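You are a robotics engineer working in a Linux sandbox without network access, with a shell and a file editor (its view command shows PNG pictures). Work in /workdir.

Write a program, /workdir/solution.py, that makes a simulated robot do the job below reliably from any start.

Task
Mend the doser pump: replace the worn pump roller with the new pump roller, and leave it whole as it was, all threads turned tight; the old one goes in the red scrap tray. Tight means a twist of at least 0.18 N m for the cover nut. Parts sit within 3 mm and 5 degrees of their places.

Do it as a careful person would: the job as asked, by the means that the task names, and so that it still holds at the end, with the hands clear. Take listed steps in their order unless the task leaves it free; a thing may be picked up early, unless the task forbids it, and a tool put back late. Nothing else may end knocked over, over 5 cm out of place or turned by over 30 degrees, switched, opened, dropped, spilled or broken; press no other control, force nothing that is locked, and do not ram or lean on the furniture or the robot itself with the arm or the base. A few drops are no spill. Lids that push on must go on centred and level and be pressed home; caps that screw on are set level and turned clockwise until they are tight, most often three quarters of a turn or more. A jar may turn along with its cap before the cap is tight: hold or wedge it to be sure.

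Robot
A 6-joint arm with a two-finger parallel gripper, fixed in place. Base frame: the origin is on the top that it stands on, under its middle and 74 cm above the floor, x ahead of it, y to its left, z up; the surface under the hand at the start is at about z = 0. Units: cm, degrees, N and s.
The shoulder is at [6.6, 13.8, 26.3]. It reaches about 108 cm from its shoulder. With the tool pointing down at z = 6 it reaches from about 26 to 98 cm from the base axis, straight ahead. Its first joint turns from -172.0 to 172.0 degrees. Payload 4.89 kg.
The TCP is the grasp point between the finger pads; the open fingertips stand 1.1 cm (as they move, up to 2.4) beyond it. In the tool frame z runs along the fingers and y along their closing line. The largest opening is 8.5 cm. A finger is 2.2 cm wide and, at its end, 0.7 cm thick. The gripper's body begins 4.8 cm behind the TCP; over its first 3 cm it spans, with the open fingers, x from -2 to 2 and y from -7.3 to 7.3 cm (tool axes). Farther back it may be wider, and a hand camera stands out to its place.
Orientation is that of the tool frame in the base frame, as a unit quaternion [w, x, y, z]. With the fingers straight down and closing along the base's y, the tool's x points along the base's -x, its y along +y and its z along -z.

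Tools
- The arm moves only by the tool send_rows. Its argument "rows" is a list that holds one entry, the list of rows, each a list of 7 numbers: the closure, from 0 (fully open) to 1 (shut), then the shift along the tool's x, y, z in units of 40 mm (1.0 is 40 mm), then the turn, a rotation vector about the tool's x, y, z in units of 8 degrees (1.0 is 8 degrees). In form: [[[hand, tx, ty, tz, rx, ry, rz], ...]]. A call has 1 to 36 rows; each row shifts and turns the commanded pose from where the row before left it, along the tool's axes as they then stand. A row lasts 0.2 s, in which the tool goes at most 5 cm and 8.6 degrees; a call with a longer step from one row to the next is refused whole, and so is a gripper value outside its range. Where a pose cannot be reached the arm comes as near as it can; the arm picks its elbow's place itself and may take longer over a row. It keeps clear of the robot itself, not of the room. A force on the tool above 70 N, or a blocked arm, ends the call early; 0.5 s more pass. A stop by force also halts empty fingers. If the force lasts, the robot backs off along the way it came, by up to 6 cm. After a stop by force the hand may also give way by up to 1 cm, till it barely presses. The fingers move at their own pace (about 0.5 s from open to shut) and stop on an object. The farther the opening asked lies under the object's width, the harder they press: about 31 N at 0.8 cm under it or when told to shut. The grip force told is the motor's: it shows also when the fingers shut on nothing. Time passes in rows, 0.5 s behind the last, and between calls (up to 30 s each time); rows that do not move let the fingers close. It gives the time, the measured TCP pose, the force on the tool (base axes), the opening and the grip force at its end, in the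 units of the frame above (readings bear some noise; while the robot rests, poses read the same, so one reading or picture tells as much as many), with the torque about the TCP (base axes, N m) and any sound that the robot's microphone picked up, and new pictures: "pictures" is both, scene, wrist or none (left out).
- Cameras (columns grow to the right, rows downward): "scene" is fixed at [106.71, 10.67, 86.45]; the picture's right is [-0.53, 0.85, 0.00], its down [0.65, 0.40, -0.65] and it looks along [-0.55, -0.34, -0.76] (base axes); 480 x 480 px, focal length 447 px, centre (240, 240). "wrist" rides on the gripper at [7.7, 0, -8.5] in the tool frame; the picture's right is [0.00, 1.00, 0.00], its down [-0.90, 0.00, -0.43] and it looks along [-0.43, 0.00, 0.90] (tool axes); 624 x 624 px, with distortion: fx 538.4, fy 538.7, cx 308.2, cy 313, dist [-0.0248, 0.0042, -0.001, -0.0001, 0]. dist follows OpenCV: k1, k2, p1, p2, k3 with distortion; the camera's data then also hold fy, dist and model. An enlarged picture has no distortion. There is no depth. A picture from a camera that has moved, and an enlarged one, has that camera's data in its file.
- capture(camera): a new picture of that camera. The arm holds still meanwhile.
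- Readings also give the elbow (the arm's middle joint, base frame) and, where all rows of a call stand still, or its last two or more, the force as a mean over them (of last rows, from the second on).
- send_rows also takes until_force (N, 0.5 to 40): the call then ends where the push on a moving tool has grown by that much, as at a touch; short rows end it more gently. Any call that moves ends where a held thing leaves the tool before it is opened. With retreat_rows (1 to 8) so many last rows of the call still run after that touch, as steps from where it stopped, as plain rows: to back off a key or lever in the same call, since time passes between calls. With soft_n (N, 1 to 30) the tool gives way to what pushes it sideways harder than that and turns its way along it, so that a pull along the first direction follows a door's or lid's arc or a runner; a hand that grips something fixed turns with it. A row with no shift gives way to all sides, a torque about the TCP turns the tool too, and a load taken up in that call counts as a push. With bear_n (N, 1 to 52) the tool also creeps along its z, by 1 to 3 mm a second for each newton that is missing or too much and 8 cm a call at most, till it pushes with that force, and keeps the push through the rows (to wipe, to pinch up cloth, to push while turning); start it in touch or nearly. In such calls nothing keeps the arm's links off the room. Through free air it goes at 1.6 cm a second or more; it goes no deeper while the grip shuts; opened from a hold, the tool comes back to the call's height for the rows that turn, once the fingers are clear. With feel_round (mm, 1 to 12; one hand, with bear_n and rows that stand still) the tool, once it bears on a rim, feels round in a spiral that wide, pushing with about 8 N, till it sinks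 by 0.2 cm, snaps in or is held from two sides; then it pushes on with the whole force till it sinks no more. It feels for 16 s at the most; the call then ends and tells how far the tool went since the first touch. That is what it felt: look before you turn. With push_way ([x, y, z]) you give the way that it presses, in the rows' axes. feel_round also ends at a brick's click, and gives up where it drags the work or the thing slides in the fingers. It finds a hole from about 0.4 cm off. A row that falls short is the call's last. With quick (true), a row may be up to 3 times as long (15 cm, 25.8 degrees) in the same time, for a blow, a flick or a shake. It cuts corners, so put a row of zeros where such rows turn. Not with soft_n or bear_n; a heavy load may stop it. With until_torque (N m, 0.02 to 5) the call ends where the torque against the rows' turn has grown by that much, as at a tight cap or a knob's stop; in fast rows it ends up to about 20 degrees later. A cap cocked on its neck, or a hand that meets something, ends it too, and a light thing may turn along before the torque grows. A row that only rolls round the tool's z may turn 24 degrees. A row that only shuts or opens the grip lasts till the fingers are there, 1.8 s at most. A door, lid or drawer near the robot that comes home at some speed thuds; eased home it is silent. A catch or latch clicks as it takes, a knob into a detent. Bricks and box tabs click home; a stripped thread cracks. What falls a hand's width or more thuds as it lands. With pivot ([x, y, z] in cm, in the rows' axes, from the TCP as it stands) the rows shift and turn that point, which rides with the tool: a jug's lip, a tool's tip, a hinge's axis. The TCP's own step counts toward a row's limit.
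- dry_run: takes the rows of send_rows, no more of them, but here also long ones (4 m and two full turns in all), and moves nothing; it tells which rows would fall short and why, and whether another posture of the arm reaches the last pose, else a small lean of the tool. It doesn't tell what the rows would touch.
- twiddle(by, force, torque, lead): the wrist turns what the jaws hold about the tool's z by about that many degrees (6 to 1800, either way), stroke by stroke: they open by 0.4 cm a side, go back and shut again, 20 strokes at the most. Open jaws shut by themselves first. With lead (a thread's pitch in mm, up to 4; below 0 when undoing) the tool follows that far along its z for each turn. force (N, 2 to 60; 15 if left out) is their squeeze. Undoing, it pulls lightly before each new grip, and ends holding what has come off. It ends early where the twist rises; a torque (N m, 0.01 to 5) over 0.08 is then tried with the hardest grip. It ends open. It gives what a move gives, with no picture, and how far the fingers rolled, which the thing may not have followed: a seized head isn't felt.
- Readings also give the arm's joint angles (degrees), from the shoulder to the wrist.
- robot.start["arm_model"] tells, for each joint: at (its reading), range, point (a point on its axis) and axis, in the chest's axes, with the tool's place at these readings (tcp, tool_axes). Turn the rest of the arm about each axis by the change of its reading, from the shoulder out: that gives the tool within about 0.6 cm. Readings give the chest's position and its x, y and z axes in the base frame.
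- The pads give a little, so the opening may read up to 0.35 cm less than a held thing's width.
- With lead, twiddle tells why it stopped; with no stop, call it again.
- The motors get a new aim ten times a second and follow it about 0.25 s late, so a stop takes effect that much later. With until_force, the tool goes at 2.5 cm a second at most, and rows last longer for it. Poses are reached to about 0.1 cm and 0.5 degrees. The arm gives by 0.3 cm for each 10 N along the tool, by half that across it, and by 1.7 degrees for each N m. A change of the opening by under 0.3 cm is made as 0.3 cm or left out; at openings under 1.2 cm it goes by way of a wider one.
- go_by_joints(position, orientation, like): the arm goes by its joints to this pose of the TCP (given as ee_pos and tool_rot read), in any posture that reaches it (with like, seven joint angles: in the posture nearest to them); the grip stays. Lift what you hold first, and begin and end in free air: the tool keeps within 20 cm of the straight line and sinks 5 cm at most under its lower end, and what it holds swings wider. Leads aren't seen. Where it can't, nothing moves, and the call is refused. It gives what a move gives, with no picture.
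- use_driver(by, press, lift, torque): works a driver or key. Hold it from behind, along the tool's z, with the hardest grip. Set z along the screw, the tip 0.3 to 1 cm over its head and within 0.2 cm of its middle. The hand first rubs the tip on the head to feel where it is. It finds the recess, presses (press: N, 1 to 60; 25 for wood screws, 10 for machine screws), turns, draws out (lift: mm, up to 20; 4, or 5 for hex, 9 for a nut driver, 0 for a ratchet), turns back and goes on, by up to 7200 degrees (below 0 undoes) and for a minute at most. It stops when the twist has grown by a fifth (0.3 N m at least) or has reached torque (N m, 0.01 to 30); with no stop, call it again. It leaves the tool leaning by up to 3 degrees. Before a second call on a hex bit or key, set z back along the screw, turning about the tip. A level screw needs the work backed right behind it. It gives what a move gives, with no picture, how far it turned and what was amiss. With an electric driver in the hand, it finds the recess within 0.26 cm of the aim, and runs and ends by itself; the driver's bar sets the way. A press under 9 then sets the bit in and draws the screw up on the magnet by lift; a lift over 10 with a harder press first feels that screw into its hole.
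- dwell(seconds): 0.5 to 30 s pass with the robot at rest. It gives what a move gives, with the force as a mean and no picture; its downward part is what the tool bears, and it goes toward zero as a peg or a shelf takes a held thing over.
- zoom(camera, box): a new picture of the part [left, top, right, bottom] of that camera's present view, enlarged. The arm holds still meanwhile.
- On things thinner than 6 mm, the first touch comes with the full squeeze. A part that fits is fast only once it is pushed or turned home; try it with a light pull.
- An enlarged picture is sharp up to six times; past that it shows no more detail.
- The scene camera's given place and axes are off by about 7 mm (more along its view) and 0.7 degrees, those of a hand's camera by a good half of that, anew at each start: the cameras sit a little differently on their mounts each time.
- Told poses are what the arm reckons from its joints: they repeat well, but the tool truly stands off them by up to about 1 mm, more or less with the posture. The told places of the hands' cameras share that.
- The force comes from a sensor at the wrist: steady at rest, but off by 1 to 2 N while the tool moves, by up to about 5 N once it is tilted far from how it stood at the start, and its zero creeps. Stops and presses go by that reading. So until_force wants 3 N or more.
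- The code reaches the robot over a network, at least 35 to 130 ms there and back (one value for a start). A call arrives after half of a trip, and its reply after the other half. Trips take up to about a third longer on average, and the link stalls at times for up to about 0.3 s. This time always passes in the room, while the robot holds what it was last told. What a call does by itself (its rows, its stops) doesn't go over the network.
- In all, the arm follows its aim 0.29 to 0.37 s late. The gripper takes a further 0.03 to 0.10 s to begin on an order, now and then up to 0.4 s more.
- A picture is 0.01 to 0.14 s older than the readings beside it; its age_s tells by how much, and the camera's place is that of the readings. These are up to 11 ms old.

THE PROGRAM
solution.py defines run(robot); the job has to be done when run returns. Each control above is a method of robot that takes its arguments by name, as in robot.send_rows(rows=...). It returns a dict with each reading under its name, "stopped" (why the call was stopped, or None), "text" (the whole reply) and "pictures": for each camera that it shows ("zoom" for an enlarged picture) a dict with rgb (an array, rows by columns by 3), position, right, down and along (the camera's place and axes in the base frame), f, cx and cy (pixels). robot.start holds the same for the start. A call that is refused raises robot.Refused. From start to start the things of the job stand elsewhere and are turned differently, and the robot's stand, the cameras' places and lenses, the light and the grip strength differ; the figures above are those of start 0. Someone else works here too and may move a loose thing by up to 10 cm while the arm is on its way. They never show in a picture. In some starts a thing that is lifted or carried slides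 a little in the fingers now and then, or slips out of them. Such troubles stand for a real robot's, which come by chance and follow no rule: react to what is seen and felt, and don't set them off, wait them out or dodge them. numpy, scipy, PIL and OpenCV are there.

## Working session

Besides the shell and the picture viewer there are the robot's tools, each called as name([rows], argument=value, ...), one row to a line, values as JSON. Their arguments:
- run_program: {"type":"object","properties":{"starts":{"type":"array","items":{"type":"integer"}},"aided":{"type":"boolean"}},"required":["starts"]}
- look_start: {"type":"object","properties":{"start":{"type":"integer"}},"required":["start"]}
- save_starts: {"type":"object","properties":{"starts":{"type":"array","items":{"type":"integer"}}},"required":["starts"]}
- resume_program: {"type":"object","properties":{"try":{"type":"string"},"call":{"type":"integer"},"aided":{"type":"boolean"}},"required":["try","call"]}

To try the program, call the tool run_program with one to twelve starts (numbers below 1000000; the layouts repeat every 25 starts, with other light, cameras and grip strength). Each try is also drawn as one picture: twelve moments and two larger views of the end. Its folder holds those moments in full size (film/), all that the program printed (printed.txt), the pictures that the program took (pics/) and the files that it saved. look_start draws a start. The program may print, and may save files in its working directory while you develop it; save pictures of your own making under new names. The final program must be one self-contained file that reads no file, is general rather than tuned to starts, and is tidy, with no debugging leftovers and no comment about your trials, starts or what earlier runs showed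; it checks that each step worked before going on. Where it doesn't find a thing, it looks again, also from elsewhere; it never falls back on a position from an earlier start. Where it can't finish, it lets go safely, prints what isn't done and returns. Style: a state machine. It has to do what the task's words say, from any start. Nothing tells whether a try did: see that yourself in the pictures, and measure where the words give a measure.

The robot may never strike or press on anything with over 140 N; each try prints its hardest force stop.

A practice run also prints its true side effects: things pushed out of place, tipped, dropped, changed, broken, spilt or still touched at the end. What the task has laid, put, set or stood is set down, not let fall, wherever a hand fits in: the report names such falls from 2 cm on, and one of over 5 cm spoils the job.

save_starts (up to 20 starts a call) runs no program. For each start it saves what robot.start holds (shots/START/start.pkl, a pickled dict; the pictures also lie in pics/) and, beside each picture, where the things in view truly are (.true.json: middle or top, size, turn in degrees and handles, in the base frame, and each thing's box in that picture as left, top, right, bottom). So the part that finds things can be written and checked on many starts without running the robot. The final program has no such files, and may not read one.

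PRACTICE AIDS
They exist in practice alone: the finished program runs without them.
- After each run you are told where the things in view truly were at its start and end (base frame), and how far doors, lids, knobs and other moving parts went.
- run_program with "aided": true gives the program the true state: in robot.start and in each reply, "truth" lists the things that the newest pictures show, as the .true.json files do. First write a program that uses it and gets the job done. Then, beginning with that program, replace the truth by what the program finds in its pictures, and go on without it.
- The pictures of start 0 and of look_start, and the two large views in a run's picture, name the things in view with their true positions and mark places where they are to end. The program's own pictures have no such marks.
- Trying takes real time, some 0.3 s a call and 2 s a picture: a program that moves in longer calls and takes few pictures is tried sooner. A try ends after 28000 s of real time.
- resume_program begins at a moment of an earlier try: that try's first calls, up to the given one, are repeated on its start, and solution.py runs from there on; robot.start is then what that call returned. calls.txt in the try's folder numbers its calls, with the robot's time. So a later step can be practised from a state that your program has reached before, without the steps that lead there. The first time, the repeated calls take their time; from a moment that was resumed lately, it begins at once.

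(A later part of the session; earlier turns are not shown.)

```bash
cd /workdir; cat src/h_job.py
```

```text
# ---------------------------------------------------------------- the job

SURVEY_Z, TRAVEL_Z, ABOVE_ALL = 45.0, 21.0, 34.0
LOOKING_GAP = 6.5
SNUG, TIGHT = 0.12, 0.32  # twist that ends the running down, and the final twist
TRIES = 12                # setbacks that are put up with for each part


class Job:
    """The state machine: each state is a method that returns the next state.

    The steps name a part and where it is to go: loose (aside), tray or pump."""

    def __init__(self, robot):
        self.robot, self.arm, self.bench = robot, Arm(robot), Bench()
        self.mount, self.cast = np.zeros(6), None
        self.held, self.views = None, []
        bench = self.bench
        self.steps = [(part, "loose") for part in (*bench.nuts, bench.cover, bench.bridge)] + [(bench.worn, "tray")]
        self.steps += [(part, "pump") for part in (bench.new, bench.bridge, bench.cover, *bench.nuts)]

    @property
    def part(self):
        return self.steps[0][0]

    @property
    def goal(self):
        return self.steps[0][1]

    def run(self):
        state = self.survey
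        while state:
            try:
                LOG("--", getattr(state, "__name__", "?"))
                state = state()
            except Slipped:
                state = self.slipped
            except Blocked as trouble:
                state = partial(self.blocked, trouble)
            except (Trouble, self.robot.Refused) as trouble:
                state = self.give_up(trouble)

    def retry(self, state, reason):
        LOG("retry", self.part.name, reason)
        self.part.tries += 1
        if self.part.tries > TRIES:
            raise Trouble(f"the {self.part.name} {reason}")
        return state

    # ---- looking

    def look(self):
        picture = self.robot.capture(camera="wrist")["pictures"]["wrist"]
        return View(picture, self.arm.pose, self.arm.gap, self.mount, self.cast)

    def past_held(self, view, margin):
        """The view without what the held part hides."""
        if not self.arm.held_width:
            return view
        return view.behind((Shape(self.part.kind.shape.drums).swollen(margin), view.tool @ self.held))

    def look_round(self, place, z, count, spread=0.0):
        """Pictures from over a place, the hand rolled evenly round and set off to either side in turn."""
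        side, distance = heading(bearing(place) + 90), apart(place, (0, 0))
        place = raised(heading(bearing(place)) * np.clip(distance, NEAR_REACH, FAR_REACH - max(0, z - 25)), z)
        rolls = (np.arange(count) - (count - 1) / 2) * min(360 / count, 150)
        views = []
        for angle in rolls if roll(self.arm.pose.pos, self.arm.yaw) < 0 else rolls[::-1]:
            over = place + side * spread * (-1) ** len(views)
            if views and not spread:
                self.arm.roll_to(facing(over) + angle)
            else:
                self.travel(hand(over, facing(over) + angle))
            views.append(self.past_held(self.look(), 0.5))
        return views

    def hover(self, tool):
        """Come down to a pose with the held part and find how it sits in the fingers; returns the last view."""
        views, kind = [], self.part.kind
        for pose in (tool.lifted(4), tool):
            self.travel(pose)
            views.append(self.look())
        close = [view.from_hand() for view in views]
        slides = np.array([(x, 0, z) for x in np.arange(-1, 1.1, 0.2) for z in np.arange(-0.4, 1.1, 0.2)])
        waist = Pose((0, 0, kind.waist))
        tipped = [Pose((self.held @ waist).pos, turn("y", angle) @ self.held.rot) @ waist.inverse()
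                  for angle in range(-30, 31, 6)]
        poses = [fit(kind.shape, guess, close, (0.3, 0.05, 0.2, 0.5, 4, 0 if kind.is_round else 2), 0.2)
                 for guess in [self.held] + scan(kind.shape, close, tipped, slides, 0.2)[:2]]
        scores = [support(kind.shape, pose, close) for pose in poses]
        best = int(np.argmax(np.array(scores) + (0.1, 0, 0)))
        LOG("held", scores, poses[best].pos - self.held.pos, Rotation.from_matrix(poses[best].rot @ self.held.rot.T).as_rotvec(degrees=True))
        if scores[best] > 0.35:
            self.held = poses[best]
        return self.past_held(views[-1], 0.1)

    def hunt(self, part):
        """Look for a missing part: where it was last seen, then all over the table."""
        lookouts = [(part.pose.pos, 30.0)] if part.pose else []
        lookouts += [(self.bench.pump.pos + distance * heading(angle), SURVEY_Z)
                     for distance, angle in ((0, 0), (22, 0), (22, 100), (22, -100))]
        self.arm.aim_gap(FULL_GAP)
        if not any(self.bench.spot_part(part, self.look_round(place, z, 5), place, z) for place, z in lookouts):
            raise Trouble(f"the {part.name} was not found")

    # ---- moving

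    def travel(self, goal):
        """Up, across and down to a pose."""
        start, chart = self.arm.pose, self.bench.chart
        height = max(start.pos[2], goal.pos[2])
        if apart(start.pos, goal.pos) > 1.5 or abs(attitude(goal) - attitude(start)).max() > 12:
            clear = not chart or chart.read(chart.to_tall, np.linspace(start.pos, goal.pos, 30)).min() > -1
            height = max(height, TRAVEL_Z if clear else ABOVE_ALL)
        self.arm.move(Pose(raised(start.pos, height), start.rot), Pose(raised(goal.pos, height), goal.rot), goal)

    def best_yaw(self, place, yaws, extra=lambda yaw: 0):
        """The yaw that leaves the hand most room at a place, and is near the present one."""
        def cost(yaw):
            turning = abs(roll(place, yaw) - roll(self.arm.pose.pos, self.arm.yaw))
            return self.bench.crowding(place, hand(place, yaw).rot, first=2) + extra(yaw) + turning / 400
        return min((yaw for yaw in yaws if abs(roll(place, yaw)) < ROLL_RANGE), key=cost)

    def placing_yaw(self, pose, toll=0.0):
        """The yaw at which to stand the held part at a pose; turning it end for end costs the toll."""
        place = pose.pos + grip_height(self.part.kind) * UP
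        if self.part.kind.is_round:
            return self.best_yaw(place, np.arange(0, 360, 15))
        same_way = self.arm.yaw + pose.yaw - (self.arm.pose @ self.held).yaw
        return self.best_yaw(place, (same_way, same_way + 180), lambda yaw: toll * (yaw != same_way))

    def placing(self, pose, yaw):
        """The tool's pose, near this yaw, that stands the held part at a pose; round parts may spin."""
        rot = hand(pose.pos, yaw).rot
        rot = levelling(rot @ self.held.axis) @ rot
        if not self.part.kind.is_round:
            rot = turn("z", wrap(pose.yaw - bearing(rot @ self.held.rot[:, 0]), 180)) @ rot
        return Pose(pose.pos - rot @ self.held.pos, rot)

    def lowering(self, place, yaw, lean=0.0):
        """The tool's pose at which the held part, however it hangs, touches the ground at a place."""
        tool, kind = hand((0, 0, 0), yaw, lean), self.part.kind
        pose = tool @ self.held
        return Pose(place - raised(pose.apply((0, 0, kind.waist)), kind.shape.lowest(pose)), tool.rot)

    def take(self, tool):
        """Feel down to a pose round the part and shut the fingers; tells whether they hold it."""
        part, arm = self.part, self.arm
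        along, width = part.grip(arm.yaw)
        if arm.feel(tool, 5.0, 0.3) or not arm.grip(width):
            LOG("missed", arm.stopped and "stopped", arm.pose.pos - tool.pos, arm.gap)
            part.balked += (arm.yaw,)
            arm.open(width + 1.2)
            arm.rise(4)
            return False
        LOG("took", arm.gap, arm.pose.pos - tool.pos, arm.force)
        held = arm.pose.inverse() @ part.pose
        self.held, part.balked = Pose(held.pos - held.apply((0, 0, along)) * (0, 1, 0), held.rot), ()
        return True

    def touch_down(self, tool):
        """Lower the held part till it bears, with the tool at about this pose; tells whether it does."""
        self.arm.move(tool.lifted(min(4, self.arm.pose.pos[2] - tool.pos[2])))
        early = self.arm.feel(tool.lifted(1.0), 5.0, 0.5)
        touched = early or self.arm.feel(tool.lifted(-1.0), 3.0, 0.15)
        LOG("touch down", early, touched, self.arm.pose.pos - tool.pos, self.arm.force)
        if early or not touched:
            self.arm.rise(5)
        return touched and not early

    def release(self, where):
        """Open the fingers round the part, which settles into its nearest way of resting."""
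        part, kind, pose = self.part, self.part.kind, self.arm.pose @ self.held
        rest = min((tilt for tilt, _ in kind.rests if not 0 < tilt < STANDING), key=lambda tilt: abs(tilt - pose.tilt))
        hinge = unit(np.cross(UP, pose.axis))
        rot = Rotation.from_rotvec((rest - pose.tilt) * hinge, degrees=True).as_matrix() @ pose.rot
        settled = Pose(pose.apply((0, 0, kind.waist)), rot) @ Pose((0, 0, -kind.waist))
        part.where, part.pose = where, settled.lifted(kind.shape.lowest(pose) - kind.shape.lowest(settled))
        self.arm.open(self.arm.gap + 1.2)

    def regrip_nut(self, place, yaw):
        """Let the nut go, roll back to a yaw and grip it again."""
        self.arm.open(NUT.width + 1.0)
        self.arm.roll_to(yaw)
        self.arm.move(hand(place, yaw))
        if not self.arm.grip(NUT.width):
            raise Slipped

    def pulls_free(self):
        """Pull lightly at the gripped nut; tells whether it followed, and followed alone."""
        start = self.arm.pose
        held_back = self.arm.feel(start.lifted(0.4), 4.0, 0.1)
        LOG("pull", held_back, self.arm.pose.pos[2] - start.pos[2], self.arm.force)
        return not held_back and self.arm.force[2] > -2.5

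    # ---- states: getting the lie of the land

    def survey(self):
        """Find the pump, from the scene camera's hint or else by looking about."""
        self.arm.move(Pose(raised(self.arm.pose.pos, SURVEY_Z), self.arm.pose.rot))
        scene = View(self.robot.capture(camera="scene")["pictures"]["scene"])
        score, rough = search_pump(scene, (55, 0), 65)
        lookouts = ([rough.pos] if score > 0.02 else []) + [55 * heading(angle) for angle in (0, -45, 45)]
        if not any(self.calibrate(lookout) for lookout in lookouts):
            raise Trouble("the pump was not found")
        return self.plan

    def calibrate(self, lookout):
        """Fit the pump and the hand camera's mounting together, and chart the table; tells whether it worked."""
        views = self.look_round(lookout, SURVEY_Z, 6, spread=9)
        self.cast = np.median([unit(table_grey(view.rgb)) for view in views], axis=0)
        for view in views:
            view.cast = self.cast
        score, pose = max((search_pump(view, lookout, 45) for view in views[::2]), key=lambda entry: entry[0])
        if score < 0.04:
            return False
        if apart(pose.pos, lookout) > 8:
            views = self.look_round(pose.pos, SURVEY_Z, 6, spread=9)
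        close = self.look_round(pose.pos, TRAVEL_Z, 4, spread=3)
        shape, mount = self.bench.pump_shape(), self.mount
        heads = Shape([(x, 0, NUT.radius, NUT_SEAT + 2.6, NUT_SEAT + NUT.height) for x in (STUD_X, -STUD_X)])
        for model, pictures, reach in ((heads, views, 1.3), (heads, views + close, 0.6), (shape, views + close, 0.15)):
            pose, mount = fit(model, pose, pictures, (1, 1, 0, 0, 0, 5), reach, mount=mount)
        LOG("survey", score, pose.pos, pose.yaw, mount[:3], np.degrees(mount[3:]), support(shape, pose, close))
        if support(shape, pose, close) < 0.4:
            return False
        self.mount, self.views, self.bench.chart = mount, views, Chart(views, pose)
        self.bench.set_pump(pose)
        return True

    def plan(self):
        """Note the tray and the new roller, and pick spots for the parts that come off."""
        bench = self.bench
        bench.tray = search_tray(self.views, bench.pump.pos, 55)
        if not bench.spot_part(bench.new, self.views, bench.pump.pos, 55):
            self.hunt(bench.new)
        for part in (bench.cover, bench.bridge, *bench.nuts[::-1]):
            part.spot = bench.choose_spot(part.kind)
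            LOG("spot", part.name, part.spot.pos, part.spot.yaw)
        return self.next_step

    def next_step(self):
        """Take up the first open step from wherever its part is."""
        if not self.steps:
            return self.inspect
        part = self.bench.in_work = self.part
        LOG("STEP", part.name, self.goal)
        if part.where == "hand":
            return self.carry
        if part.where != "pump":
            return self.examine
        return self.tell_rollers if part is self.bench.worn else self.approach

    def step_done(self):
        self.steps.pop(0)
        return self.next_step

    def tell_rollers(self):
        """See which of the two rollers is the worn, brown one."""
        bench = self.bench
        self.arm.aim_gap(LOOKING_GAP)
        views = self.look_round(bench.pump.pos, TRAVEL_Z, 2)
        if not bench.sight_pump(views):
            return self.retry(self.refind_pump, "was not in its place")
        face = circle(0, 0, 0.85, ROLLER.height)[0]
        worn, sound = (painted(views, "brown", part.pose.apply(face))[0].mean() for part in (bench.worn, bench.sound))
        LOG("brown", worn, sound)
        if abs(worn - sound) < 0.15:
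            return self.retry(self.tell_rollers, "could not be told from the sound one")
        if sound > worn:
            bench.worn.seat, bench.new.seat, bench.sound.seat = bench.sound.seat, bench.sound.seat, bench.worn.seat
            bench.set_pump(bench.pump)
        return self.approach

    def examine(self):
        """Look at a loose part from two sides."""
        part = self.part
        self.arm.aim_gap(LOOKING_GAP)
        self.views = self.look_round(part.pose.pos, TRAVEL_Z + (4 if part.kind is COVER else 0), 2)
        score, pose = self.bench.sight_part(part, self.views)
        LOG("examine", score, pose.pos - part.pose.pos, pose.tilt)
        if score > 0.7 or score > SEEN and np.linalg.norm(pose.pos - part.pose.pos) < 0.3:
            part.pose = pose
        elif not self.bench.spot_part(part, self.views, part.pose.pos, 13):
            return self.retry(self.search, "was not found")
        return self.approach

    # ---- states: taking a part

    def grip_yaw(self):
        """The yaw at which to take the part: square on where there is room, else as it suits."""
        part, kind, pose = self.part, self.part.kind, self.part.pose
        place, square = grip_pose(part, 0).pos, pose.yaw + kind.across + part.flip
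        if part.where == "pump":
            return self.bench.choose_sweep(place)[0] if kind is NUT else self.best_yaw(place, (square, square + 180))
        if part.lies:
            tolls = {bearing(pose.axis) + angle: toll for angle, toll in ((180, 0), (0, 2), (90, 8), (270, 8))}
        else:
            tolls = {square + angle: 5 * (angle > 0 and not kind.is_round) for angle in range(0, 360, 15)}
        views = [view.behind((kind.shape.swollen(0.15), pose)) for view in self.views]
        pads = np.array([(x, y, 0) for x in np.arange(-1.4, 1.5, 0.2) for y in np.arange(0.5, 1.9, 0.2)])

        def cost(yaw):
            along, width = part.grip(yaw)
            ground = raised(pose.apply((0, 0, along)), kind.shape.lowest(pose) + 0.8)
            tips = np.vstack([(pads + (0, width / 2, 0)) @ turn("z", yaw + side).T for side in (0, 180)])
            balks = sum(abs(wrap(yaw - other, 180)) < 25 for other in part.balked)
            return tolls[yaw] + 15 * balks + (60 * clutter(views, ground + tips) if kind.is_round else 0)
        return self.best_yaw(place, tolls, cost)

    def approach(self):
        """Hover over the part and look once more."""
        part = self.part
        self.arm.aim_gap(LOOKING_GAP)
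        self.travel(grip_pose(part, self.grip_yaw()).lifted(4))
        views = [self.look()]
        if part.where == "pump":
            if not self.bench.sight_pump(views):
                return self.retry(self.refind_pump, "was not in its place")
            return self.grasp
        score, pose = self.bench.sight_part(part, views, reach=0.25)
        LOG("approach", score, pose.pos - part.pose.pos, pose.tilt)
        if score < 0.4:
            return self.retry(self.examine, "was not where it had been seen")
        part.pose = pose
        return self.grasp

    def grasp(self):
        """Lower the fingers round the part and shut them."""
        part, kind, yaw = self.part, self.part.kind, self.arm.yaw
        if part.lies:
            yaw += wrap(bearing(part.pose.axis) - yaw, 90)
        tool = grip_pose(part, yaw)
        self.arm.aim_gap(part.grip(yaw)[1] + 1.2)
        self.arm.move(tool @ Pose((0, 0, -2.6)))
        if not self.take(tool):
            return self.retry(self.next_step, "could not be gripped")
        if part.where == "pump":
            part.flip = 180 * (abs(wrap(part.pose.yaw + kind.across - yaw)) > 90)
        on_stud = kind is NUT and np.linalg.norm(part.pose.pos - self.bench.seat_of(part).pos) < 1
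        return self.unscrew if on_stud else self.lift

    def unscrew(self):
        """Turn the nut off in strokes, till a light pull lifts it."""
        arm, turned, start = self.arm, 0.0, self.arm.pose
        low, high = self.bench.choose_sweep(start.pos)
        while turned < 3600:
            stroke = high - arm.yaw
            arm.send(arm.roll_rows(stroke, lead=PITCH) + arm.still())
            turned += stroke
            place = raised(arm.pose.pos, start.pos[2] + min(PITCH * turned / 360, THREAD))
            if (turned > 1700 or self.part.tries) and self.pulls_free():
                LOG("off", turned, place - self.part.pose.pos)
                return self.lift
            self.regrip_nut(place, low)
        raise Trouble("a cover nut does not come off")

    def lift(self):
        """Draw the part straight up, clear of pins and pegs."""
        self.part.where = "hand"
        if self.arm.feel(self.arm.pose.lifted(3.6), 40.0, 0.5):
            raise Trouble(f"the {self.part.name} is stuck")
        return self.carry

    def carry(self):
        """Choose what to do with the held part."""
        if self.goal == "tray":
            return self.scrap
        if self.held.tilt < 180 - STANDING and abs(self.held.axis[1]) < 0.7:
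            return self.stand_up
        if self.goal == "loose":
            return self.park
        lengthwise = self.part.kind is BRIDGE and abs(self.held.rot[1, 0]) < 0.7
        return self.set_aside if lengthwise or self.held.tilt < 180 - STANDING else self.seat

    def stand_up(self):
        """Lay the part down, take it with the hand leaning one way, and put it down leaning the other way."""
        part, arm = self.part, self.arm
        for site, yaw in self.bench.leaning_sites(arm.pose.pos)[:30]:
            if arm.reaches(*(hand(site + 2.5 * UP, yaw, lean) for lean in (0, LEAN_LOW, LEAN_HIGH))):
                break
        else:
            raise Trouble(f"there is no room to stand the {part.name} up")
        self.travel(self.lowering(site, yaw).lifted(4))
        if not self.touch_down(self.lowering(site, yaw)):
            return self.shun(site, self.stand_up)
        self.release("loose")
        leans = np.array([LEAN_LOW, LEAN_HIGH]) * min(part.pose.tilt / (LEAN_HIGH - LEAN_LOW), 1)
        first, last = leans[::-1] if heading(yaw) @ part.pose.axis > 0.5 else leans
        arm.move(grip_pose(part, yaw, first / 2).lifted(0.5), grip_pose(part, yaw, first).lifted(0.5))
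        if self.take(grip_pose(part, yaw, first)):
            part.where = "hand"
            arm.move(*(self.lowering(site, yaw, lean).lifted(2) for lean in np.linspace(first, last, 4)))
            if not self.touch_down(self.lowering(site, yaw, last)):
                arm.move(hand(arm.pose.pos, yaw))
                return self.shun(site, self.carry)
            self.release("loose")
            arm.rise(5)
        arm.move(hand(arm.pose.pos + 2 * UP, yaw))
        return self.retry(self.examine, "could not be stood up")

    # ---- states: putting a part

    def shun(self, place, state):
        """Keep off a place where something was in the way."""
        self.bench.shunned.append((place[0], place[1], self.part.kind.radius, 5.0))
        return self.retry(state, "found no place to stand")

    def park(self):
        """Set the part down on its spot, upright unless it is held lying."""
        part = self.part
        spot, part.spot = part.spot or self.bench.choose_spot(part.kind), None
        yaw = self.placing_yaw(spot)
        self.hover(self.lowering(spot.pos, yaw).lifted(5))
        upright = self.held.tilt > 180 - STANDING
        if not self.touch_down(self.placing(spot, yaw) if upright else self.lowering(spot.pos, yaw)):
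            return self.shun(spot.pos, self.park)
        self.release("loose")
        return self.check

    def scrap(self):
        """Find the tray again and set the worn roller down in it."""
        bench = self.bench
        lookouts = [(bench.tray, 25.0, 3)] if bench.tray is not None else []
        lookouts += [(bench.pump.pos + 20 * heading(angle), SURVEY_Z, 5) for angle in (0, 110, -110)]
        for place, z, count in lookouts:
            bench.tray = search_tray(self.look_round(place, z, count), place, z + 5)
            if bench.tray is not None:
                break
        else:
            raise Trouble("the scrap tray was not found")
        yaw = self.placing_yaw(Pose(bench.tray))
        view = self.hover(self.lowering(bench.tray, yaw).lifted(6))
        red, shown = painted([view], "red", circle(*bench.tray[:2], 4, TRAY_FLOOR)[0])
        LOG("tray", bench.tray, (red > 0.3).sum(), shown.sum())
        if (red > 0.3).sum() < 0.8 * shown.sum() or not self.touch_down(self.lowering(bench.tray, yaw)):
            return self.retry(self.scrap, "could not be set in the tray")
        self.release("tray")
        return self.check

    def seat(self):
        """Lower the part over its pins or studs, feeling round for them if it catches."""
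        part, kind, arm, bench = self.part, self.part.kind, self.arm, self.bench
        seat = bench.seat_of(part)
        place = seat.pos + grip_height(kind) * UP
        if kind is NUT:
            yaw = bench.choose_sweep(place)[1]
        elif kind is ROLLER:
            yaw = self.best_yaw(place, seat.yaw + kind.across + np.array([0, 180]))
        else:
            yaw = self.placing_yaw(seat, toll=20)
        entry = (STUD_TOP if kind in (NUT, COVER) else PIN_TOP) - seat.pos[2]
        if not bench.sight_pump([self.hover(self.placing(seat, yaw).lifted(entry + 1.5))]):
            return self.retry(self.refind_pump, "has no pump to go on")
        if self.held.tilt < 173:
            return self.retry(self.set_aside, "hangs askew in the fingers")
        tool = self.placing(bench.seat_of(part), yaw)
        home = tool.pos[2] + (THREAD if kind is NUT else 0)
        arm.move(tool.lifted(entry + 0.5))
        arm.feel(tool.lifted(-0.6), 4.0, 0.12)
        LOG("seat", arm.pose.pos[2] - home, arm.pose.pos - tool.pos, arm.force)
        for _ in range(2):
            if arm.pose.pos[2] > home + 0.25:
                arm.feel_round()
                LOG("felt", arm.pose.pos[2] - home, arm.pose.pos - tool.pos, arm.stopped)
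        if arm.pose.pos[2] > home + 0.25:
            arm.rise(entry + 1.5)
            return self.retry(self.set_aside if part.tries % 2 else self.seat, "does not go on")
        if kind is NUT:
            return self.screw
        self.release("pump")
        return self.check

    def set_aside(self):
        """Put the held part down so as to take it afresh."""
        self.steps.insert(0, (self.part, "loose"))
        return self.carry

    def screw(self):
        """Run the nut down its thread in strokes, then tighten it."""
        arm, turned, snug = self.arm, 0.0, False
        self.part.where, self.part.pose = "pump", self.bench.seat_of(self.part)
        low, high = self.bench.choose_sweep(arm.pose.pos)
        while turned < 3600 and not snug:
            left = max(THREAD - PITCH * turned / 360, 0)
            self.regrip_nut(raised(arm.pose.pos, NUT_SEAT + grip_height(NUT) + left - 0.05), high)
            snug = arm.send(arm.roll_rows(low - high, 22.0 if left > 0.2 else 12.0, PITCH) + arm.still(),
                            until_torque=SNUG)
            turned += high - arm.yaw
            LOG("stroke", turned, snug, arm.pose.pos, arm.force)
        place = raised(arm.pose.pos, NUT_SEAT + grip_height(NUT))
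        if snug and turned > 1400:
            arm.open(NUT.width + 1.0)
            arm.move(hand(place, (low + high) / 2))
            if any(arm.twist(TIGHT) for _ in range(3)):
                arm.open(NUT.width + 1.2)
                return self.check
        self.regrip_nut(place + left * UP, low)
        return self.retry(self.unscrew, "does not tighten")

    def check(self):
        """Draw the fingers off the part and see that it stands where it belongs."""
        part, kind, bench = self.part, self.part.kind, self.bench
        self.arm.rise(3.5)
        self.arm.open(LOOKING_GAP)
        views = [self.look()]
        if part.where == "pump":
            bench.sight_pump(views)
            seat = bench.seat_of(part)
            part.pose = fit(kind.shape, seat, views, (0.1, 0.1, 0.3, 2, 2, 0 if kind.is_round else 2), 0.3)
            score = support(kind.shape, part.pose, views)
            good = score > 0.4 and np.linalg.norm(part.pose.pos - seat.pos) < 0.3 and part.pose.tilt < 4
            LOG("check", score, part.pose.pos - seat.pos, part.pose.tilt)
        else:
            score, pose = bench.sight_part(part, views)
            good = score > 0.4
            LOG("check", score, pose.pos - part.pose.pos, pose.tilt)
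        if good:
            return self.step_done
        part.where = "pump" if kind is NUT and part.where == "pump" else "loose"
        return self.retry(self.next_step, "does not stand where it was put")

    # ---- states: setbacks

    def slipped(self):
        self.part.where, self.part.pose = "loose", Pose(raised(self.arm.pose.pos, 0), self.part.pose.rot)
        return self.retry(self.search, "keeps slipping from the fingers")

    def search(self):
        self.hunt(self.part)
        return self.examine

    def refind_pump(self):
        """Find the pump again after it was moved."""
        bench = self.bench
        if not any(bench.spot_pump(self.look_round(bench.pump.pos, z, 4, spread=4)) for z in (30.0, SURVEY_Z)):
            raise Trouble("the pump was not found again")
        for part in bench.parts:
            part.spot = None
        return self.next_step

    def blocked(self, trouble):
        """Back off upwards and begin the step again."""
        if not self.bench.in_work or not self.steps or self.part.tries >= TRIES:
            raise Trouble(trouble)
        self.part.tries += 4
        LOG("retry blocked", trouble)
        if self.part.where != "hand":
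            self.arm.open(max(self.arm.gap, self.part.kind.width + 1.2))
        self.arm.rise(5)
        return self.next_step

    # ---- states: the end

    def inspect(self):
        """Look the closed pump over, and take the hand away."""
        self.arm.aim_gap(FULL_GAP)
        views = self.look_round(self.bench.pump.pos, TRAVEL_Z, 2)
        whole = self.bench.sight_pump(views)
        self.arm.rise(ABOVE_ALL - TRAVEL_Z)
        print("The pump is mended." if whole else "All steps are done, but the pump does not look as it should.")

    def give_up(self, trouble):
        """Put down what is held, take the hand away and tell what is left to do."""
        print(f"Not finished: {trouble}.")
        for part, goal in self.steps:
            print(f"Not done: {part.name}, to go {dict(loose='aside', tray='in the tray', pump='on the pump')[goal]}.")
        with suppress(Trouble, Slipped, self.robot.Refused):
            if self.arm.held_width and self.part.where == "hand":
                tool = self.lowering(self.bench.choose_spot(self.part.kind).pos, self.arm.yaw)
                self.travel(tool.lifted(5))
                self.arm.feel(tool.lifted(-1.0), 3.0, 0.2)
        with suppress(Trouble, self.robot.Refused):
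            self.arm.open(max(self.arm.gap, 2.6) + 1.2 if self.arm.closure else FULL_GAP)
            self.arm.rise(max(ABOVE_ALL - self.arm.pose.pos[2], 0))


def run(robot):
    Job(robot).run()
```

```bash
cd /workdir; cat src/c_view.py src/d_find.py src/e_chart.py
```

```text
# ---------------------------------------------------------------- pictures

def tip_length(gap):
    """How far the fingertips stand beyond the TCP at this opening."""
    return float(np.interp(gap, [0, 2.5, 4, 5.5, 7, 8.5], [2.4, 2.36, 2.22, 1.98, 1.62, 1.1]))


def sample(image, pixels):
    flat = pixels.reshape(-1, 2).astype(np.float32)
    padded = np.pad(flat, ((0, -len(flat) % 1024), (0, 0))).reshape(-1, 1024, 2)
    values = cv2.remap(image, padded, None, cv2.INTER_LINEAR, borderMode=cv2.BORDER_REPLICATE)
    return values.reshape(-1, *image.shape[2:])[:len(flat)].reshape(*pixels.shape[:-1], *image.shape[2:])


def table_grey(rgb, cast=None):
    """Colour of the table, the commonest grey of a picture; cast is its hue where that is known."""
    pixels = rgb.reshape(-1, 3)[::7] + 1
    hue = pixels if cast is None else pixels / cast
    off = np.abs(hue / hue.sum(1, keepdims=True) - 1 / 3).max(1)
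    grey = (off < (0.045 if cast is None else 0.025)) & (pixels.mean(1) > 0.6 * np.median(pixels))
    colour = np.median(pixels[grey] if grey.sum() > 50 else pixels, axis=0)
    return colour if cast is None else cast * colour.mean() / cast.mean()


def tint(colours, name):
    """How well colours, relative to the table's, suit a colour name: from 0 to 1."""
    red, green, blue = np.moveaxis(colours, -1, 0) / (colours.sum(-1) + 0.1)
    value = {
        "green": lambda: np.minimum((green - red) / 0.02, (colours[..., 1] - 0.6) / 0.2),
        "teal": lambda: (np.minimum(green, blue) - red - 0.06) / 0.1,
        "glass": lambda: (blue - red) / 0.04,
        "brown": lambda: np.minimum(red - green, 2 * (green - blue)) / 0.1,
        "red": lambda: (red - green - 2 * np.abs(green - blue) - 0.1) / 0.15,
        "yellow": lambda: np.minimum(green - blue - 0.1, 0.2 - (red - green)) / 0.06,
        "black": lambda: (0.95 - colours.max(-1)) / 0.6,
        "white": lambda: np.log(np.where(red - blue > 0.12, 0.85, colours.min(-1)) / 0.6) / 1.2,
    }[name]()
    return np.clip(value, 0, 1).astype(np.float32)


class View:
    """A picture with its camera. Tool, gap and blocks (shape, pose) tell what is in the camera's way."""

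    def __init__(self, picture, tool=None, gap=None, mount=np.zeros(6), cast=None):
        self.rgb = np.asarray(picture["rgb"], np.float32)
        self.focal = np.array([picture["f"], picture.get("fy", picture["f"])])
        self.centre = np.array([picture["cx"], picture["cy"]]) - 0.5
        self.dist = np.array(picture.get("dist", np.zeros(5)), float)
        axes = np.column_stack([picture["right"], picture["down"], picture["along"]])
        self.told = Pose(picture["position"], Rotation.from_matrix(axes).as_matrix())
        self.tool, self.gap, self.cast, self.blocks = tool, gap, cast, []
        self.camera = self.mounted(mount)
        self.slopes = {}

    def mounted(self, mount):
        return self.told @ Pose().nudged(mount)

    def behind(self, *blocks):
        """The same view with more things in its way."""
        view = copy.copy(self)
        view.blocks = self.blocks + list(blocks)
        return view

    def from_hand(self):
        """The same view in the tool's frame, in which a held part stands still."""
        view = copy.copy(self)
        view.camera, view.tool = self.tool.inverse() @ self.camera, Pose()
        return view

    @cached_property
    def colours(self):
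        return ((cv2.GaussianBlur(self.rgb, (0, 0), 1.0) + 1) / table_grey(self.rgb, self.cast)).astype(np.float32)

    @cached_property
    def smooth(self):
        """Where the picture has no edges."""
        across, down, grain = self.slope(1.5)
        rough = np.sqrt((across ** 2 + down ** 2).sum(-1)) > 3 * grain + 0.012 * self.rgb.mean(-1)
        return ~ndimage.binary_closing(ndimage.binary_opening(rough), iterations=2)

    def project(self, points, camera=None):
        camera = camera or self.camera
        local = (points - camera.pos) @ camera.rot
        depth = np.maximum(local[..., 2], 0.1)
        x, y = np.clip(local[..., 0] / depth, -1.5, 1.5), np.clip(local[..., 1] / depth, -1.5, 1.5)
        k1, k2, p1, p2, k3 = self.dist
        r2 = x * x + y * y
        gain = 1 + r2 * (k1 + r2 * (k2 + r2 * k3))
        bent = np.stack([x * gain + 2 * p1 * x * y + p2 * (r2 + 2 * x * x),
                         y * gain + p1 * (r2 + 2 * y * y) + 2 * p2 * x * y], -1)
        return bent * self.focal + self.centre

    def scale(self, place):
        """Pixels per cm at a place."""
        return self.focal[0] / np.linalg.norm(place - self.camera.pos)

    def read(self, layer, points):
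        """A layer of the picture, read off at points in the room."""
        return sample(layer.astype(np.float32), self.project(points))

    def shows(self, points):
        pixels = self.project(points)
        shown = ((pixels > 3) & (pixels < np.array(self.rgb.shape[1::-1]) - 4)).all(-1)
        inside = points[shown]
        hidden = np.zeros(len(inside), bool) if self.tool is None else self.behind_fingers(inside)
        for shape, pose in self.blocks:
            hidden |= shape.hides(pose.inverse().apply(inside), pose.inverse().apply(self.camera.pos))
        shown[shown.copy()] = ~hidden
        return shown

    def behind_fingers(self, points):
        eye = self.tool.inverse().apply(self.camera.pos)
        way = self.tool.inverse().apply(points) - eye
        way[np.abs(way) < 1e-9] = 1e-9
        half, tip = self.gap / 2, tip_length(self.gap)
        hidden = np.zeros(len(points), bool)
        for side in (1, -1):
            for corners in ([(-1.3, half - 0.08, -6), (1.3, half + 1.0, tip + 0.15)],
                            [(-1.3, half + 0.5, -6), (1.3, half + 1.8, tip - 1.2)],
                            [(-2.2, half - 0.3, -6), (2.2, half + 4.0, tip - 3.6)]):
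                low, high = ((np.array(corner) * (1, side, 1) - eye) / way for corner in corners)
                enter, leave = np.minimum(low, high).max(-1), np.maximum(low, high).min(-1)
                hidden |= (enter < leave) & (enter < 1)
        return hidden

    def slope(self, blur):
        """Colour gradients across and down at this blur, and the level of their grain."""
        if blur not in self.slopes:
            smooth = cv2.GaussianBlur(self.rgb, (0, 0), blur)
            across, down = (cv2.Scharr(smooth, cv2.CV_32F, *way, scale=blur / 32) for way in ((1, 0), (0, 1)))
            grain = np.percentile(np.sqrt((across ** 2 + down ** 2).sum(-1)), 35)
            self.slopes[blur] = across, down, max(float(grain), 0.25)
        return self.slopes[blur]

    def strength(self, pixels, normals, blur):
        """Gradient along the normals less that across them, in units of the grain."""
        across, down, grain = self.slope(blur)
        gx, gy = sample(across, pixels), sample(down, pixels)
        nx, ny = normals[..., :1], normals[..., 1:]
        along = np.linalg.norm(gx * nx + gy * ny, axis=-1)
        return (along - np.linalg.norm(gy * nx - gx * ny, axis=-1)) / grain

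    def edges(self, shape, pose):
        """The shape's visible edge points in its own frame, their pixels and picture normals."""
        points, tangents = shape.outline(pose.inverse().apply(self.camera.pos))
        shown = self.shows(pose.apply(points))
        points, tangents = points[shown], tangents[shown]
        pixels = self.project(pose.apply(points))
        run = unit(self.project(pose.apply(points + 0.01 * tangents)) - pixels)
        _, spaced = np.unique(np.round(pixels / (0.22 * self.scale(pose.pos))) @ (1, 1e4), return_index=True)
        return points[spaced], pixels[spaced], run[spaced, ::-1] * (1, -1)

    def match(self, shape, pose, reach):
        """For each edge point, the picture's best edge within reach pixels along its normal."""
        points, pixels, normals = self.edges(shape, pose)
        if len(points) == 0:
            return points, pixels, normals, np.zeros(0)
        steps = np.arange(-reach - 1, reach + 1.1, 0.5)
        probes = pixels[:, None] + steps[:, None] * normals[:, None]
        side = 1.5 * normals[:, None, ::-1] * (1, -1)
        profile = sum(self.strength(probes + k * side, normals[:, None], 1.0) for k in (-1, 0, 1)) / 3
        before, middle, after = profile[:, :-2], profile[:, 1:-1], profile[:, 2:]
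        peaks = np.where((middle >= before) & (middle > after), np.maximum(middle, 0), 0)
        best = np.argmax(np.sqrt(peaks) * np.exp(-(steps[1:-1] / reach) ** 2), axis=1)
        index = np.arange(len(points)), best
        bend = np.minimum(before[index] - 2 * middle[index] + after[index], -1e-6)
        offset = steps[1:-1][best] + np.clip(0.25 * (before[index] - after[index]) / bend, -0.5, 0.5)
        return points, pixels + offset[:, None] * normals, normals, np.clip((peaks[index] - 1.2) / 3, 0, 1)

    def hits(self, shape, pose):
        """For each visible edge point of the shape, whether it lies on an edge of the picture."""
        slack = max(1.3, 0.05 * self.scale(pose.pos))
        points, found, _, weights = self.match(shape, pose, math.ceil(slack) + 1)
        miss = np.linalg.norm(found - self.project(pose.apply(points)), axis=1)
        return np.minimum(2 * weights, 1) * (miss < slack)


def support(shape, pose, views):
    """Share of the shape's visible edges that the pictures bear out."""
    hits = np.concatenate([view.hits(shape, pose) for view in views])
    return float(hits.sum() / max(len(hits), 30))


def fit(shape, pose, views, slack, reach=0.4, axes=np.eye(3), mount=None):
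    """Move the pose till the shape's edges lie on the pictures' edges.

    slack holds how far it may shift (cm) and turn (degrees) along and about the given axes.
    With mount, the hand camera's mounting error is fitted too and returned with the pose."""
    spread = np.r_[slack[:3], np.radians(slack[3:])]
    state = np.zeros(6)
    if mount is not None:
        spread = np.r_[spread, [0.5] * 3, [0.012] * 3]
        state = np.r_[state, mount]
    spread = np.maximum(spread, 1e-5)
    for share in (1, 1, 0.6, 0.35, 0.2, 0):
        if mount is not None:
            for view in views:
                view.camera = view.mounted(state[6:])
        widths = [max(2, round(share * reach * view.scale(pose.pos))) for view in views]
        matches = [view.match(shape, pose.nudged(state[:6], axes), width) for view, width in zip(views, widths)]
        trust = np.concatenate([match[3] for match in matches])
        softness = np.concatenate([np.full(len(match[3]), 0.3 * width) for match, width in zip(matches, widths)])

        def misses(values):
            placed = pose.nudged(values[:6], axes)
            cameras = [None if mount is None else view.mounted(values[6:]) for view in views]
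            return np.concatenate([((view.project(placed.apply(points), camera) - found) * normals).sum(1)
                                   for view, camera, (points, found, normals, _) in zip(views, cameras, matches)])

        miss = misses(state)
        slopes = np.column_stack([(misses(state + step) - miss) / 1e-4 for step in 1e-4 * np.eye(len(state))])
        step = np.zeros(len(state))
        for _ in range(5):
            weighted = slopes.T * trust / (1 + ((miss + slopes @ step) / softness) ** 2) / 4
            step = -np.linalg.solve(weighted @ slopes + np.diag(spread ** -2), weighted @ miss + state / spread ** 2)
        state = state + step
    placed = pose.nudged(state[:6], axes)
    return placed if mount is None else (placed, state[6:])


def scan(shape, views, poses, shifts, step):
    """Slide each pose by all the shifts, which lie step apart; the best of each, the best first."""
    ranked = []
    for pose in poses:
        total, count = np.zeros(len(shifts)), 0
        for view in views:
            points, _, normals = view.edges(shape, pose)
            if len(points):
                keep = np.linspace(0, len(points) - 1, min(len(points), 70)).astype(int)
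                pixels = view.project(pose.apply(points[keep]) + shifts[:, None])
                blur = float(np.clip(round(0.5 * step * view.scale(pose.pos)), 1, 5))
                strength = np.maximum(view.strength(pixels, normals[keep], blur), 0)
                total, count = total + (strength / (strength + 4)).sum(1), count + len(keep)
        ranked.append((total.max() / max(count, 30), Pose(pose.pos + shifts[total.argmax()], pose.rot)))
    return [pose for _, pose in sorted(ranked, key=lambda entry: -entry[0])]


# ---------------------------------------------------------------- finding things

CELL = 0.5


def plane(centre, span, z, step=CELL):
    """A level square of points round a centre; the first index runs along x."""
    side = np.arange(-span, span + step / 2, step)
    x, y = np.meshgrid(centre[0] + side, centre[1] + side, indexing="ij")
    return np.stack([x, y, np.full_like(x, z)], -1)


def painted(views, colour, points):
    """The mean tint that the pictures show at the points, and whether any shows them."""
    shown = [view.shows(points) for view in views]
    total = sum(view.read(tint(view.colours, colour), points) * mask for view, mask in zip(views, shown))
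    return (total / np.maximum(sum(shown), 1)).astype(np.float32), sum(shown) > 0


def search_pump(view, centre, span, pattern=PUMP_COLOURS):
    """Where the pump's colour pattern fits one picture best: a score and the rough pose."""
    layers = [painted([view], colour, plane(centre, span, z))[0] for colour, z, _ in pattern]
    places, stencil = plane(centre, span, 0), plane((0, 0), 12, 0)
    best = 0.0, None
    for yaw in range(0, 360, 4):
        x, y, _ = np.moveaxis(stencil @ turn("z", yaw), -1, 0)
        score = 1.0
        for layer, (_, _, region) in zip(layers, pattern):
            kernel = region(x, y).astype(np.float32)
            score = score * cv2.filter2D(layer, -1, kernel / kernel.sum(), borderType=cv2.BORDER_CONSTANT)
        if score.max() > best[0]:
            best = score.max(), Pose(places[np.unravel_index(score.argmax(), score.shape)], turn("z", yaw))
    return best


def search_tray(views, centre, span):
    """The middle of the red tray, or None."""
    places = plane(centre, span, TRAY_RIM / 2)
    red = ndimage.binary_closing(painted(views, "red", places)[0] > 0.4, iterations=2)
    depth = ndimage.distance_transform_edt(red) * CELL
    return raised(places[depth > depth.max() - 0.8].mean(0), TRAY_FLOOR) if depth.max() > 3.5 else None


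def patches(part, views, places, allowed, count):
    """The allowed places where a patch of the part's colour and size stands out most."""
    layer, shown = painted(views, part.colour, places)
    sigma = 0.45 * min(part.kind.radius, 5) / CELL
    inner, outer = (ndimage.gaussian_filter(layer, size) / (ndimage.gaussian_filter(shown * 1.0, size) + 1e-3)
                    for size in (sigma, 3 * sigma))
    relief = (inner - outer) * shown
    peaks = (relief == ndimage.maximum_filter(relief, int(4 * sigma) + 1)) & (relief > 0.015) & allowed
    return places[peaks][np.argsort(-relief[peaks])][:count]


def resting_poses(kind, middle, tilt):
    """The ways in which a part may lie at this tilt with its middle at a place."""
    level = tilt % 180 == 0
    yaws = [0] if level and kind.is_round else range(0, 180, 10) if level else range(0, 360, 20)
    return [Pose(middle, turn("z", yaw) @ turn("y", tilt)) @ Pose((0, 0, -kind.height / 2)) for yaw in yaws]


def colour_lead(part, pose, views):
    """By how much the part's top suits its colour better than the ground round it does."""
    kind = part.kind
    middle = pose.apply((0, 0, kind.height / 2))
    if 45 < pose.tilt < 135:
        inside = pose.apply([(0, 0, share * kind.height) for share in (0.6, 0.7, 0.8)]) + 0.45 * kind.width * UP
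    else:
        inside = pose.apply(circle(0, 0, 0.33 * kind.width, kind.height if pose.tilt < 90 else 0)[0])
    outside = circle(middle[0], middle[1], kind.radius + 1.8, middle[2])[0]
    (inner, inner_shown), (outer, outer_shown) = (painted(views, part.colour, ring) for ring in (inside, outside))
    if not inner_shown.any() or not outer_shown.any():
        return 0.0
    return float(np.median(inner[inner_shown]) - np.percentile(outer[outer_shown], 40))


def clutter(views, points):
    """Share of the points at which the pictures show edges."""
    rough = np.concatenate([view.read(~view.smooth, points)[view.shows(points)] for view in views])
    return float(rough.sum() / max(len(rough), 1))


def refine(part, pose, views, reach=0.4, by_colour=True):
    """Fit a resting part to the pictures: its support and its pose. Colours mislead in the hand's shadow."""
    lean = 0 if abs(pose.axis[2]) > 0.998 else 8
    slack = (0.5, 0.5, 0.15, lean, lean, 0 if part.kind.is_round and not lean else 6)
    pose = fit(part.kind.shape, pose, views, slack, reach)
    suits = np.clip(colour_lead(part, pose, views) / 0.08, 0, 1) if by_colour else 1
    return support(part.kind.shape, pose, views) * suits - (0.05 if lean else 0), pose


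def search_part(part, views, place, floors):
    """Try every way for the part to lie near a place, on these floors: the best support and pose."""
    shifts = plane((0, 0), 1.5, 0, 0.25).reshape(-1, 3)
    views = [view for view in views if view.shows(place[None])[0]]
    best = 0.0, None
    for tilt, height in part.kind.rests if views else []:
        for floor in floors:
            poses = resting_poses(part.kind, raised(place, floor + height), tilt)
            for pose in scan(part.kind.shape, views, poses, shifts, 0.25)[:2]:
                best = max(best, refine(part, pose, views), key=lambda entry: entry[0])
    return best


# ---------------------------------------------------------------- free room

def even_grey(view, points):
    share = view.colours / view.colours.sum(-1, keepdims=True)
    grey = (np.abs(share - 1 / 3).max(-1) < 0.022) & (view.colours.mean(-1) > 0.5)
    return view.read(ndimage.minimum_filter(grey & view.smooth, 3), points) > 0.5


def distance_outside(region):
    """Distance of each cell from a region, below zero inside it."""
    return (ndimage.distance_transform_edt(~region) - ndimage.distance_transform_edt(region)) * CELL


class Chart:
    """The table from above: where it is bare, and where something tall may stand."""
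    SPAN = 62.0

    def __init__(self, views, pump):
        self.cells = plane(pump.pos, self.SPAN, 0)
        local = pump.inverse().apply(self.cells)
        on_pump = (abs(local[..., 0]) < 8.4) & (abs(local[..., 1] + 1) < 8)
        views = [view.behind((PUMP_BULK, pump)) for view in views]
        shown = [view.shows(self.cells) for view in views]
        even = np.any(shown, 0) & np.all([even_grey(view, self.cells) | ~mask for view, mask in zip(views, shown)], 0)
        labels, _ = ndimage.label(ndimage.binary_opening(even, iterations=2))
        areas = np.bincount(labels[np.linalg.norm(local, axis=-1) < 30], minlength=2) * CELL ** 2
        table = np.isin(labels, 1 + np.flatnonzero(areas[1:] > 100))
        low = table | (distance_outside(on_pump) < 1)
        for colour, z in (("yellow", BOARD_TOP), ("red", TRAY_RIM / 2)):
            low |= ndimage.binary_opening(painted(views, colour, self.cells + z * UP)[0] > 0.3, iterations=8)
        bulky = ~low & (distance_outside(distance_outside(low) > 3.2) < 4.7)
        self.to_things = distance_outside(~table)
        self.to_tall = distance_outside(bulky)

    def read(self, layer, points):
        index = np.round((points[..., :2] - self.cells[0, 0, :2]) / CELL).astype(int)
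        return layer[tuple(np.moveaxis(np.clip(index, 0, len(layer) - 1), -1, 0))]
```

```bash
cd /workdir; cat dev/rec.py dev/ed.py dev/v.py dev/show.py dev/xlib.py dev/x2.py; ls runs | tail -40; nproc; free -g
```

```text
# ---- development wrapper (not part of the final program) ----
import pickle as _pk, time as _time
_L=[]; _REC=[]
def _f(x):
    if isinstance(x,(float,np.floating)): return f'{x:.2f}'
    if isinstance(x,(list,tuple,np.ndarray)): return '['+' '.join(_f(v) for v in x)+']'
    return str(x)
def LOG(*a):
    _L.append(f'{len(_REC[0].log)-1 if _REC else 0:4d} '+' '.join(_f(x) for x in a)); open('trace.txt','a').write(_L[-1]+'\n')
class _Rec:
    def __init__(s, robot):
        s._r=robot; s.start=robot.start; s.Refused=robot.Refused; s.log=[('start',{},s._slim(robot.start))]
    def _slim(s,r):
        r=dict(r); r['real']=_time.time()
        if r.get('pictures'):
            r['pictures']={k:{**v,'rgb':cv2.imencode('.png',np.ascontiguousarray(v['rgb']))[1]} for k,v in r['pictures'].items()}
        return r
    def __getattr__(s,n):
        f=getattr(s._r,n)
        def g(**k):
            r=f(**k); s.log.append((n,k,s._slim(r))); return r
        return g
_run=run
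def run(robot):
    rec=_Rec(robot); _REC.append(rec); t=_time.time()
    try: _run(rec)
    finally:
        _pk.dump(rec.log,open('log.pkl','wb')); print('real',round(_time.time()-t),'retries',sum('retry' in l for l in _L))
def sub(f,a,b,n=1):
    f='/workdir/src/'+f
    s=open(f).read(); assert s.count(a)>=1,(f,a); open(f,'w').write(s.replace(a,b) if n==0 else s.replace(a,b,n))
import sys,glob; sys.path.insert(0,'/workdir/dev')
from ld import *
for f in sorted(glob.glob('/workdir/src/*.py')): exec(compile(open(f).read(),f,'exec'))
LOG=print
np.set_printoptions(precision=3,suppress=True,linewidth=160)
def toolpose(r):
    q=r['tool_rot']; return Pose(r['ee_pos'],Rotation.from_quat([q[1],q[2],q[3],q[0]]).as_matrix())
def mkview(p,mount=np.zeros(6)):
    if p['cam']=='scene': return View(p['pic'])
    return View(p['pic'],toolpose(p['read']),p['read']['finger_gap'],mount)
def truepump(tr):
    g=lambda n:[t for t in tr if t['name']==n]
    pts=[t['centre'][:2] for t in g('cover nut')+g('pump cover')+g('rotor bridge')+g('worn pump roller')+[t for t in g('pump roller') if t['centre'][2]>5]]
    return Pose([*np.mean(pts,0),0],turn('z',g('doser pump')[0]['yaw']))
def draw(v,items,box=None,k=2):
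    im=cv2.resize(v.rgb.astype(np.uint8),None,fx=k,fy=k,interpolation=cv2.INTER_CUBIC)
    for shape,pose in items:
        _,px,_=v.edges(shape,pose)
        for u in px: cv2.circle(im,tuple(np.round(((u+0.5)*k-0.5)*16).astype(int)),16,(255,0,255),-1,cv2.LINE_AA,4)
    if box is not None:
        c=(v.project(np.array(box[0],float))*k).astype(int); h=int(box[1]*k*v.scale(np.array(box[0],float)))
        im=np.pad(im,((2*h,2*h),(2*h,2*h),(0,0)))[c[1]+h:c[1]+3*h,c[0]+h:c[0]+3*h]
    return im
def oldview(d,n,mount):
    p=json.load(open(f'/workdir/runs/{d}/pics/{n}.json')); p['rgb']=np.array(Image.open(f'/workdir/runs/{d}/pics/{n}.png').convert('RGB')); return View(p,mount=mount)
# show.py run from to [size]: pictures between calls, and a list of the calls
import sys; exec(open('/workdir/dev/v.py').read())
def calls(log,a,b,names=None):
    for i in range(a,min(b+1,len(log))):
        n,k,r=log[i]
        o={x:y for x,y in k.items() if x!='rows'}
        s=f"{i} {n} {len(k['rows'][0]) if 'rows' in k else ''} {o or ''} "
        if 'ee_pos' in r: s+=f"t={r['time']} {r['ee_pos']} yaw {attitude(toolpose(r))[0]:.0f} F{r['contact_force']} M{r['moment']} gap {r['finger_gap']} "
        if r.get('stopped'): s+=r['stopped'][:70]
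        if r.get('sound'): s+=' SOUND '+str(r['sound'])
        if names and r.get('truth'): s+=' '.join(f"{t['name']}{t['centre']}y{t['yaw']}t{t['tilt']}" for t in r['truth'] if t['name'] in names)
        print(s)
if __name__=='__main__':
    log=load(sys.argv[1]); a,b=int(sys.argv[2]),int(sys.argv[3]); calls(log,a,b,sys.argv[4:])
    ims=[p['pic']['rgb'] for p in pics(log,('wrist','scene','zoom')) if a<=p['i']<=b]
    if ims: mont(ims,min(len(ims),4),440)
def _tr(r,name='cover nut',near=None):
    t=[t for t in r.get('truth') or [] if t['name']==name and 'centre' in t]
    if near is not None: t=sorted(t,key=lambda t:apart(t['centre'],near))[:1]
    return [(x['centre'],x['yaw'],x['tilt']) for x in t]
def _run(robot):
    arm=Arm(robot); arm.closure=1.0
    s=arm.pose; yaw=arm.yaw
    robot.capture(camera='wrist')
    def rep(tag,c):
        r=robot.log[-1][2]; p=_tr(r,'pump cover')
        print(tag,np.round(arm.pose.pos-c,2),np.round(arm.force,1),'yaw',round(arm.yaw-yaw,1),p and p[0][0][:2],(arm.stopped or '')[:40])
    arm.send(arm.still(8),bear_n=10,soft_n=1); rep('first',s.pos)
    c=arm.pose.pos.copy(); top=raised(c,s.pos[2]+0.7)
    for d in ((0.15,0),(0,0.25),(-0.35,0)):
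      for mode in ('soft','softdown','round2'):
        arm.move(hand(raised(arm.pose.pos,top[2]),yaw),stride=0.5); arm.move(hand(top+(*d,0),yaw))
        arm.feel(hand(c+(*d,-0.3),yaw),4.0,0.12); z0=round(arm.pose.pos[2]-c[2],2)
        if mode=='soft': arm.send(arm.still(12),bear_n=12,soft_n=1)
        if mode=='softdown': arm.send(arm.rows([hand(raised(arm.pose.pos,c[2]-0.5),yaw)],0.08),until_force=14,soft_n=1)
        if mode=='round2': arm.send(arm.still(3),bear_n=10,feel_round=2)
        rep(f'{d} {mode} z0={z0}',c)
    arm.move(hand(raised(arm.pose.pos,25),yaw))
    print(robot.start.get('arm_model',{}).get('point',[0])[0])
    for z,lean in ((2.6,0),(6,0),(10,0),(15,0),(21,0),(30,0),(45,0),(3,10),(3,20),(8,10),(8,20)):
        out=[]
        for b in (-70,-30,0,30,70):
            lo,hi=12.0,40.0
            for _ in range(5):
                m=(lo+hi)/2; far=np.array((6,0,z))+45*heading(b); p=np.array((6,0,z))+m*heading(b)
                if arm.reaches(hand(raised(far,25),facing(far)),hand(far,facing(far),lean),hand(p,facing(p),lean)): hi=m
                else: lo=m
            out.append(round(hi,1))
        print('z',z,'lean',lean,out)
004_start0
005_start0
006_start0
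007_start0
008_start0
009_start0
009_start1
009_start10
009_start11
009_start2
009_start3
009_start4
009_start5
009_start6
009_start7
009_start8
009_start9
010_start0
010_start3
010_start5
011_start0
012_start1
012_start2
012_start3
012_start5
012_start7
012_start8
013_start0
013_start10
013_start11
013_start2
013_start26
013_start28
013_start30
013_start32
013_start33
013_start4
013_start6
013_start9
014_start4
2
               total        used        free      shared  buff/cache   available
Mem:               3           0           3           0           0           3
Swap:              0           0           0
```

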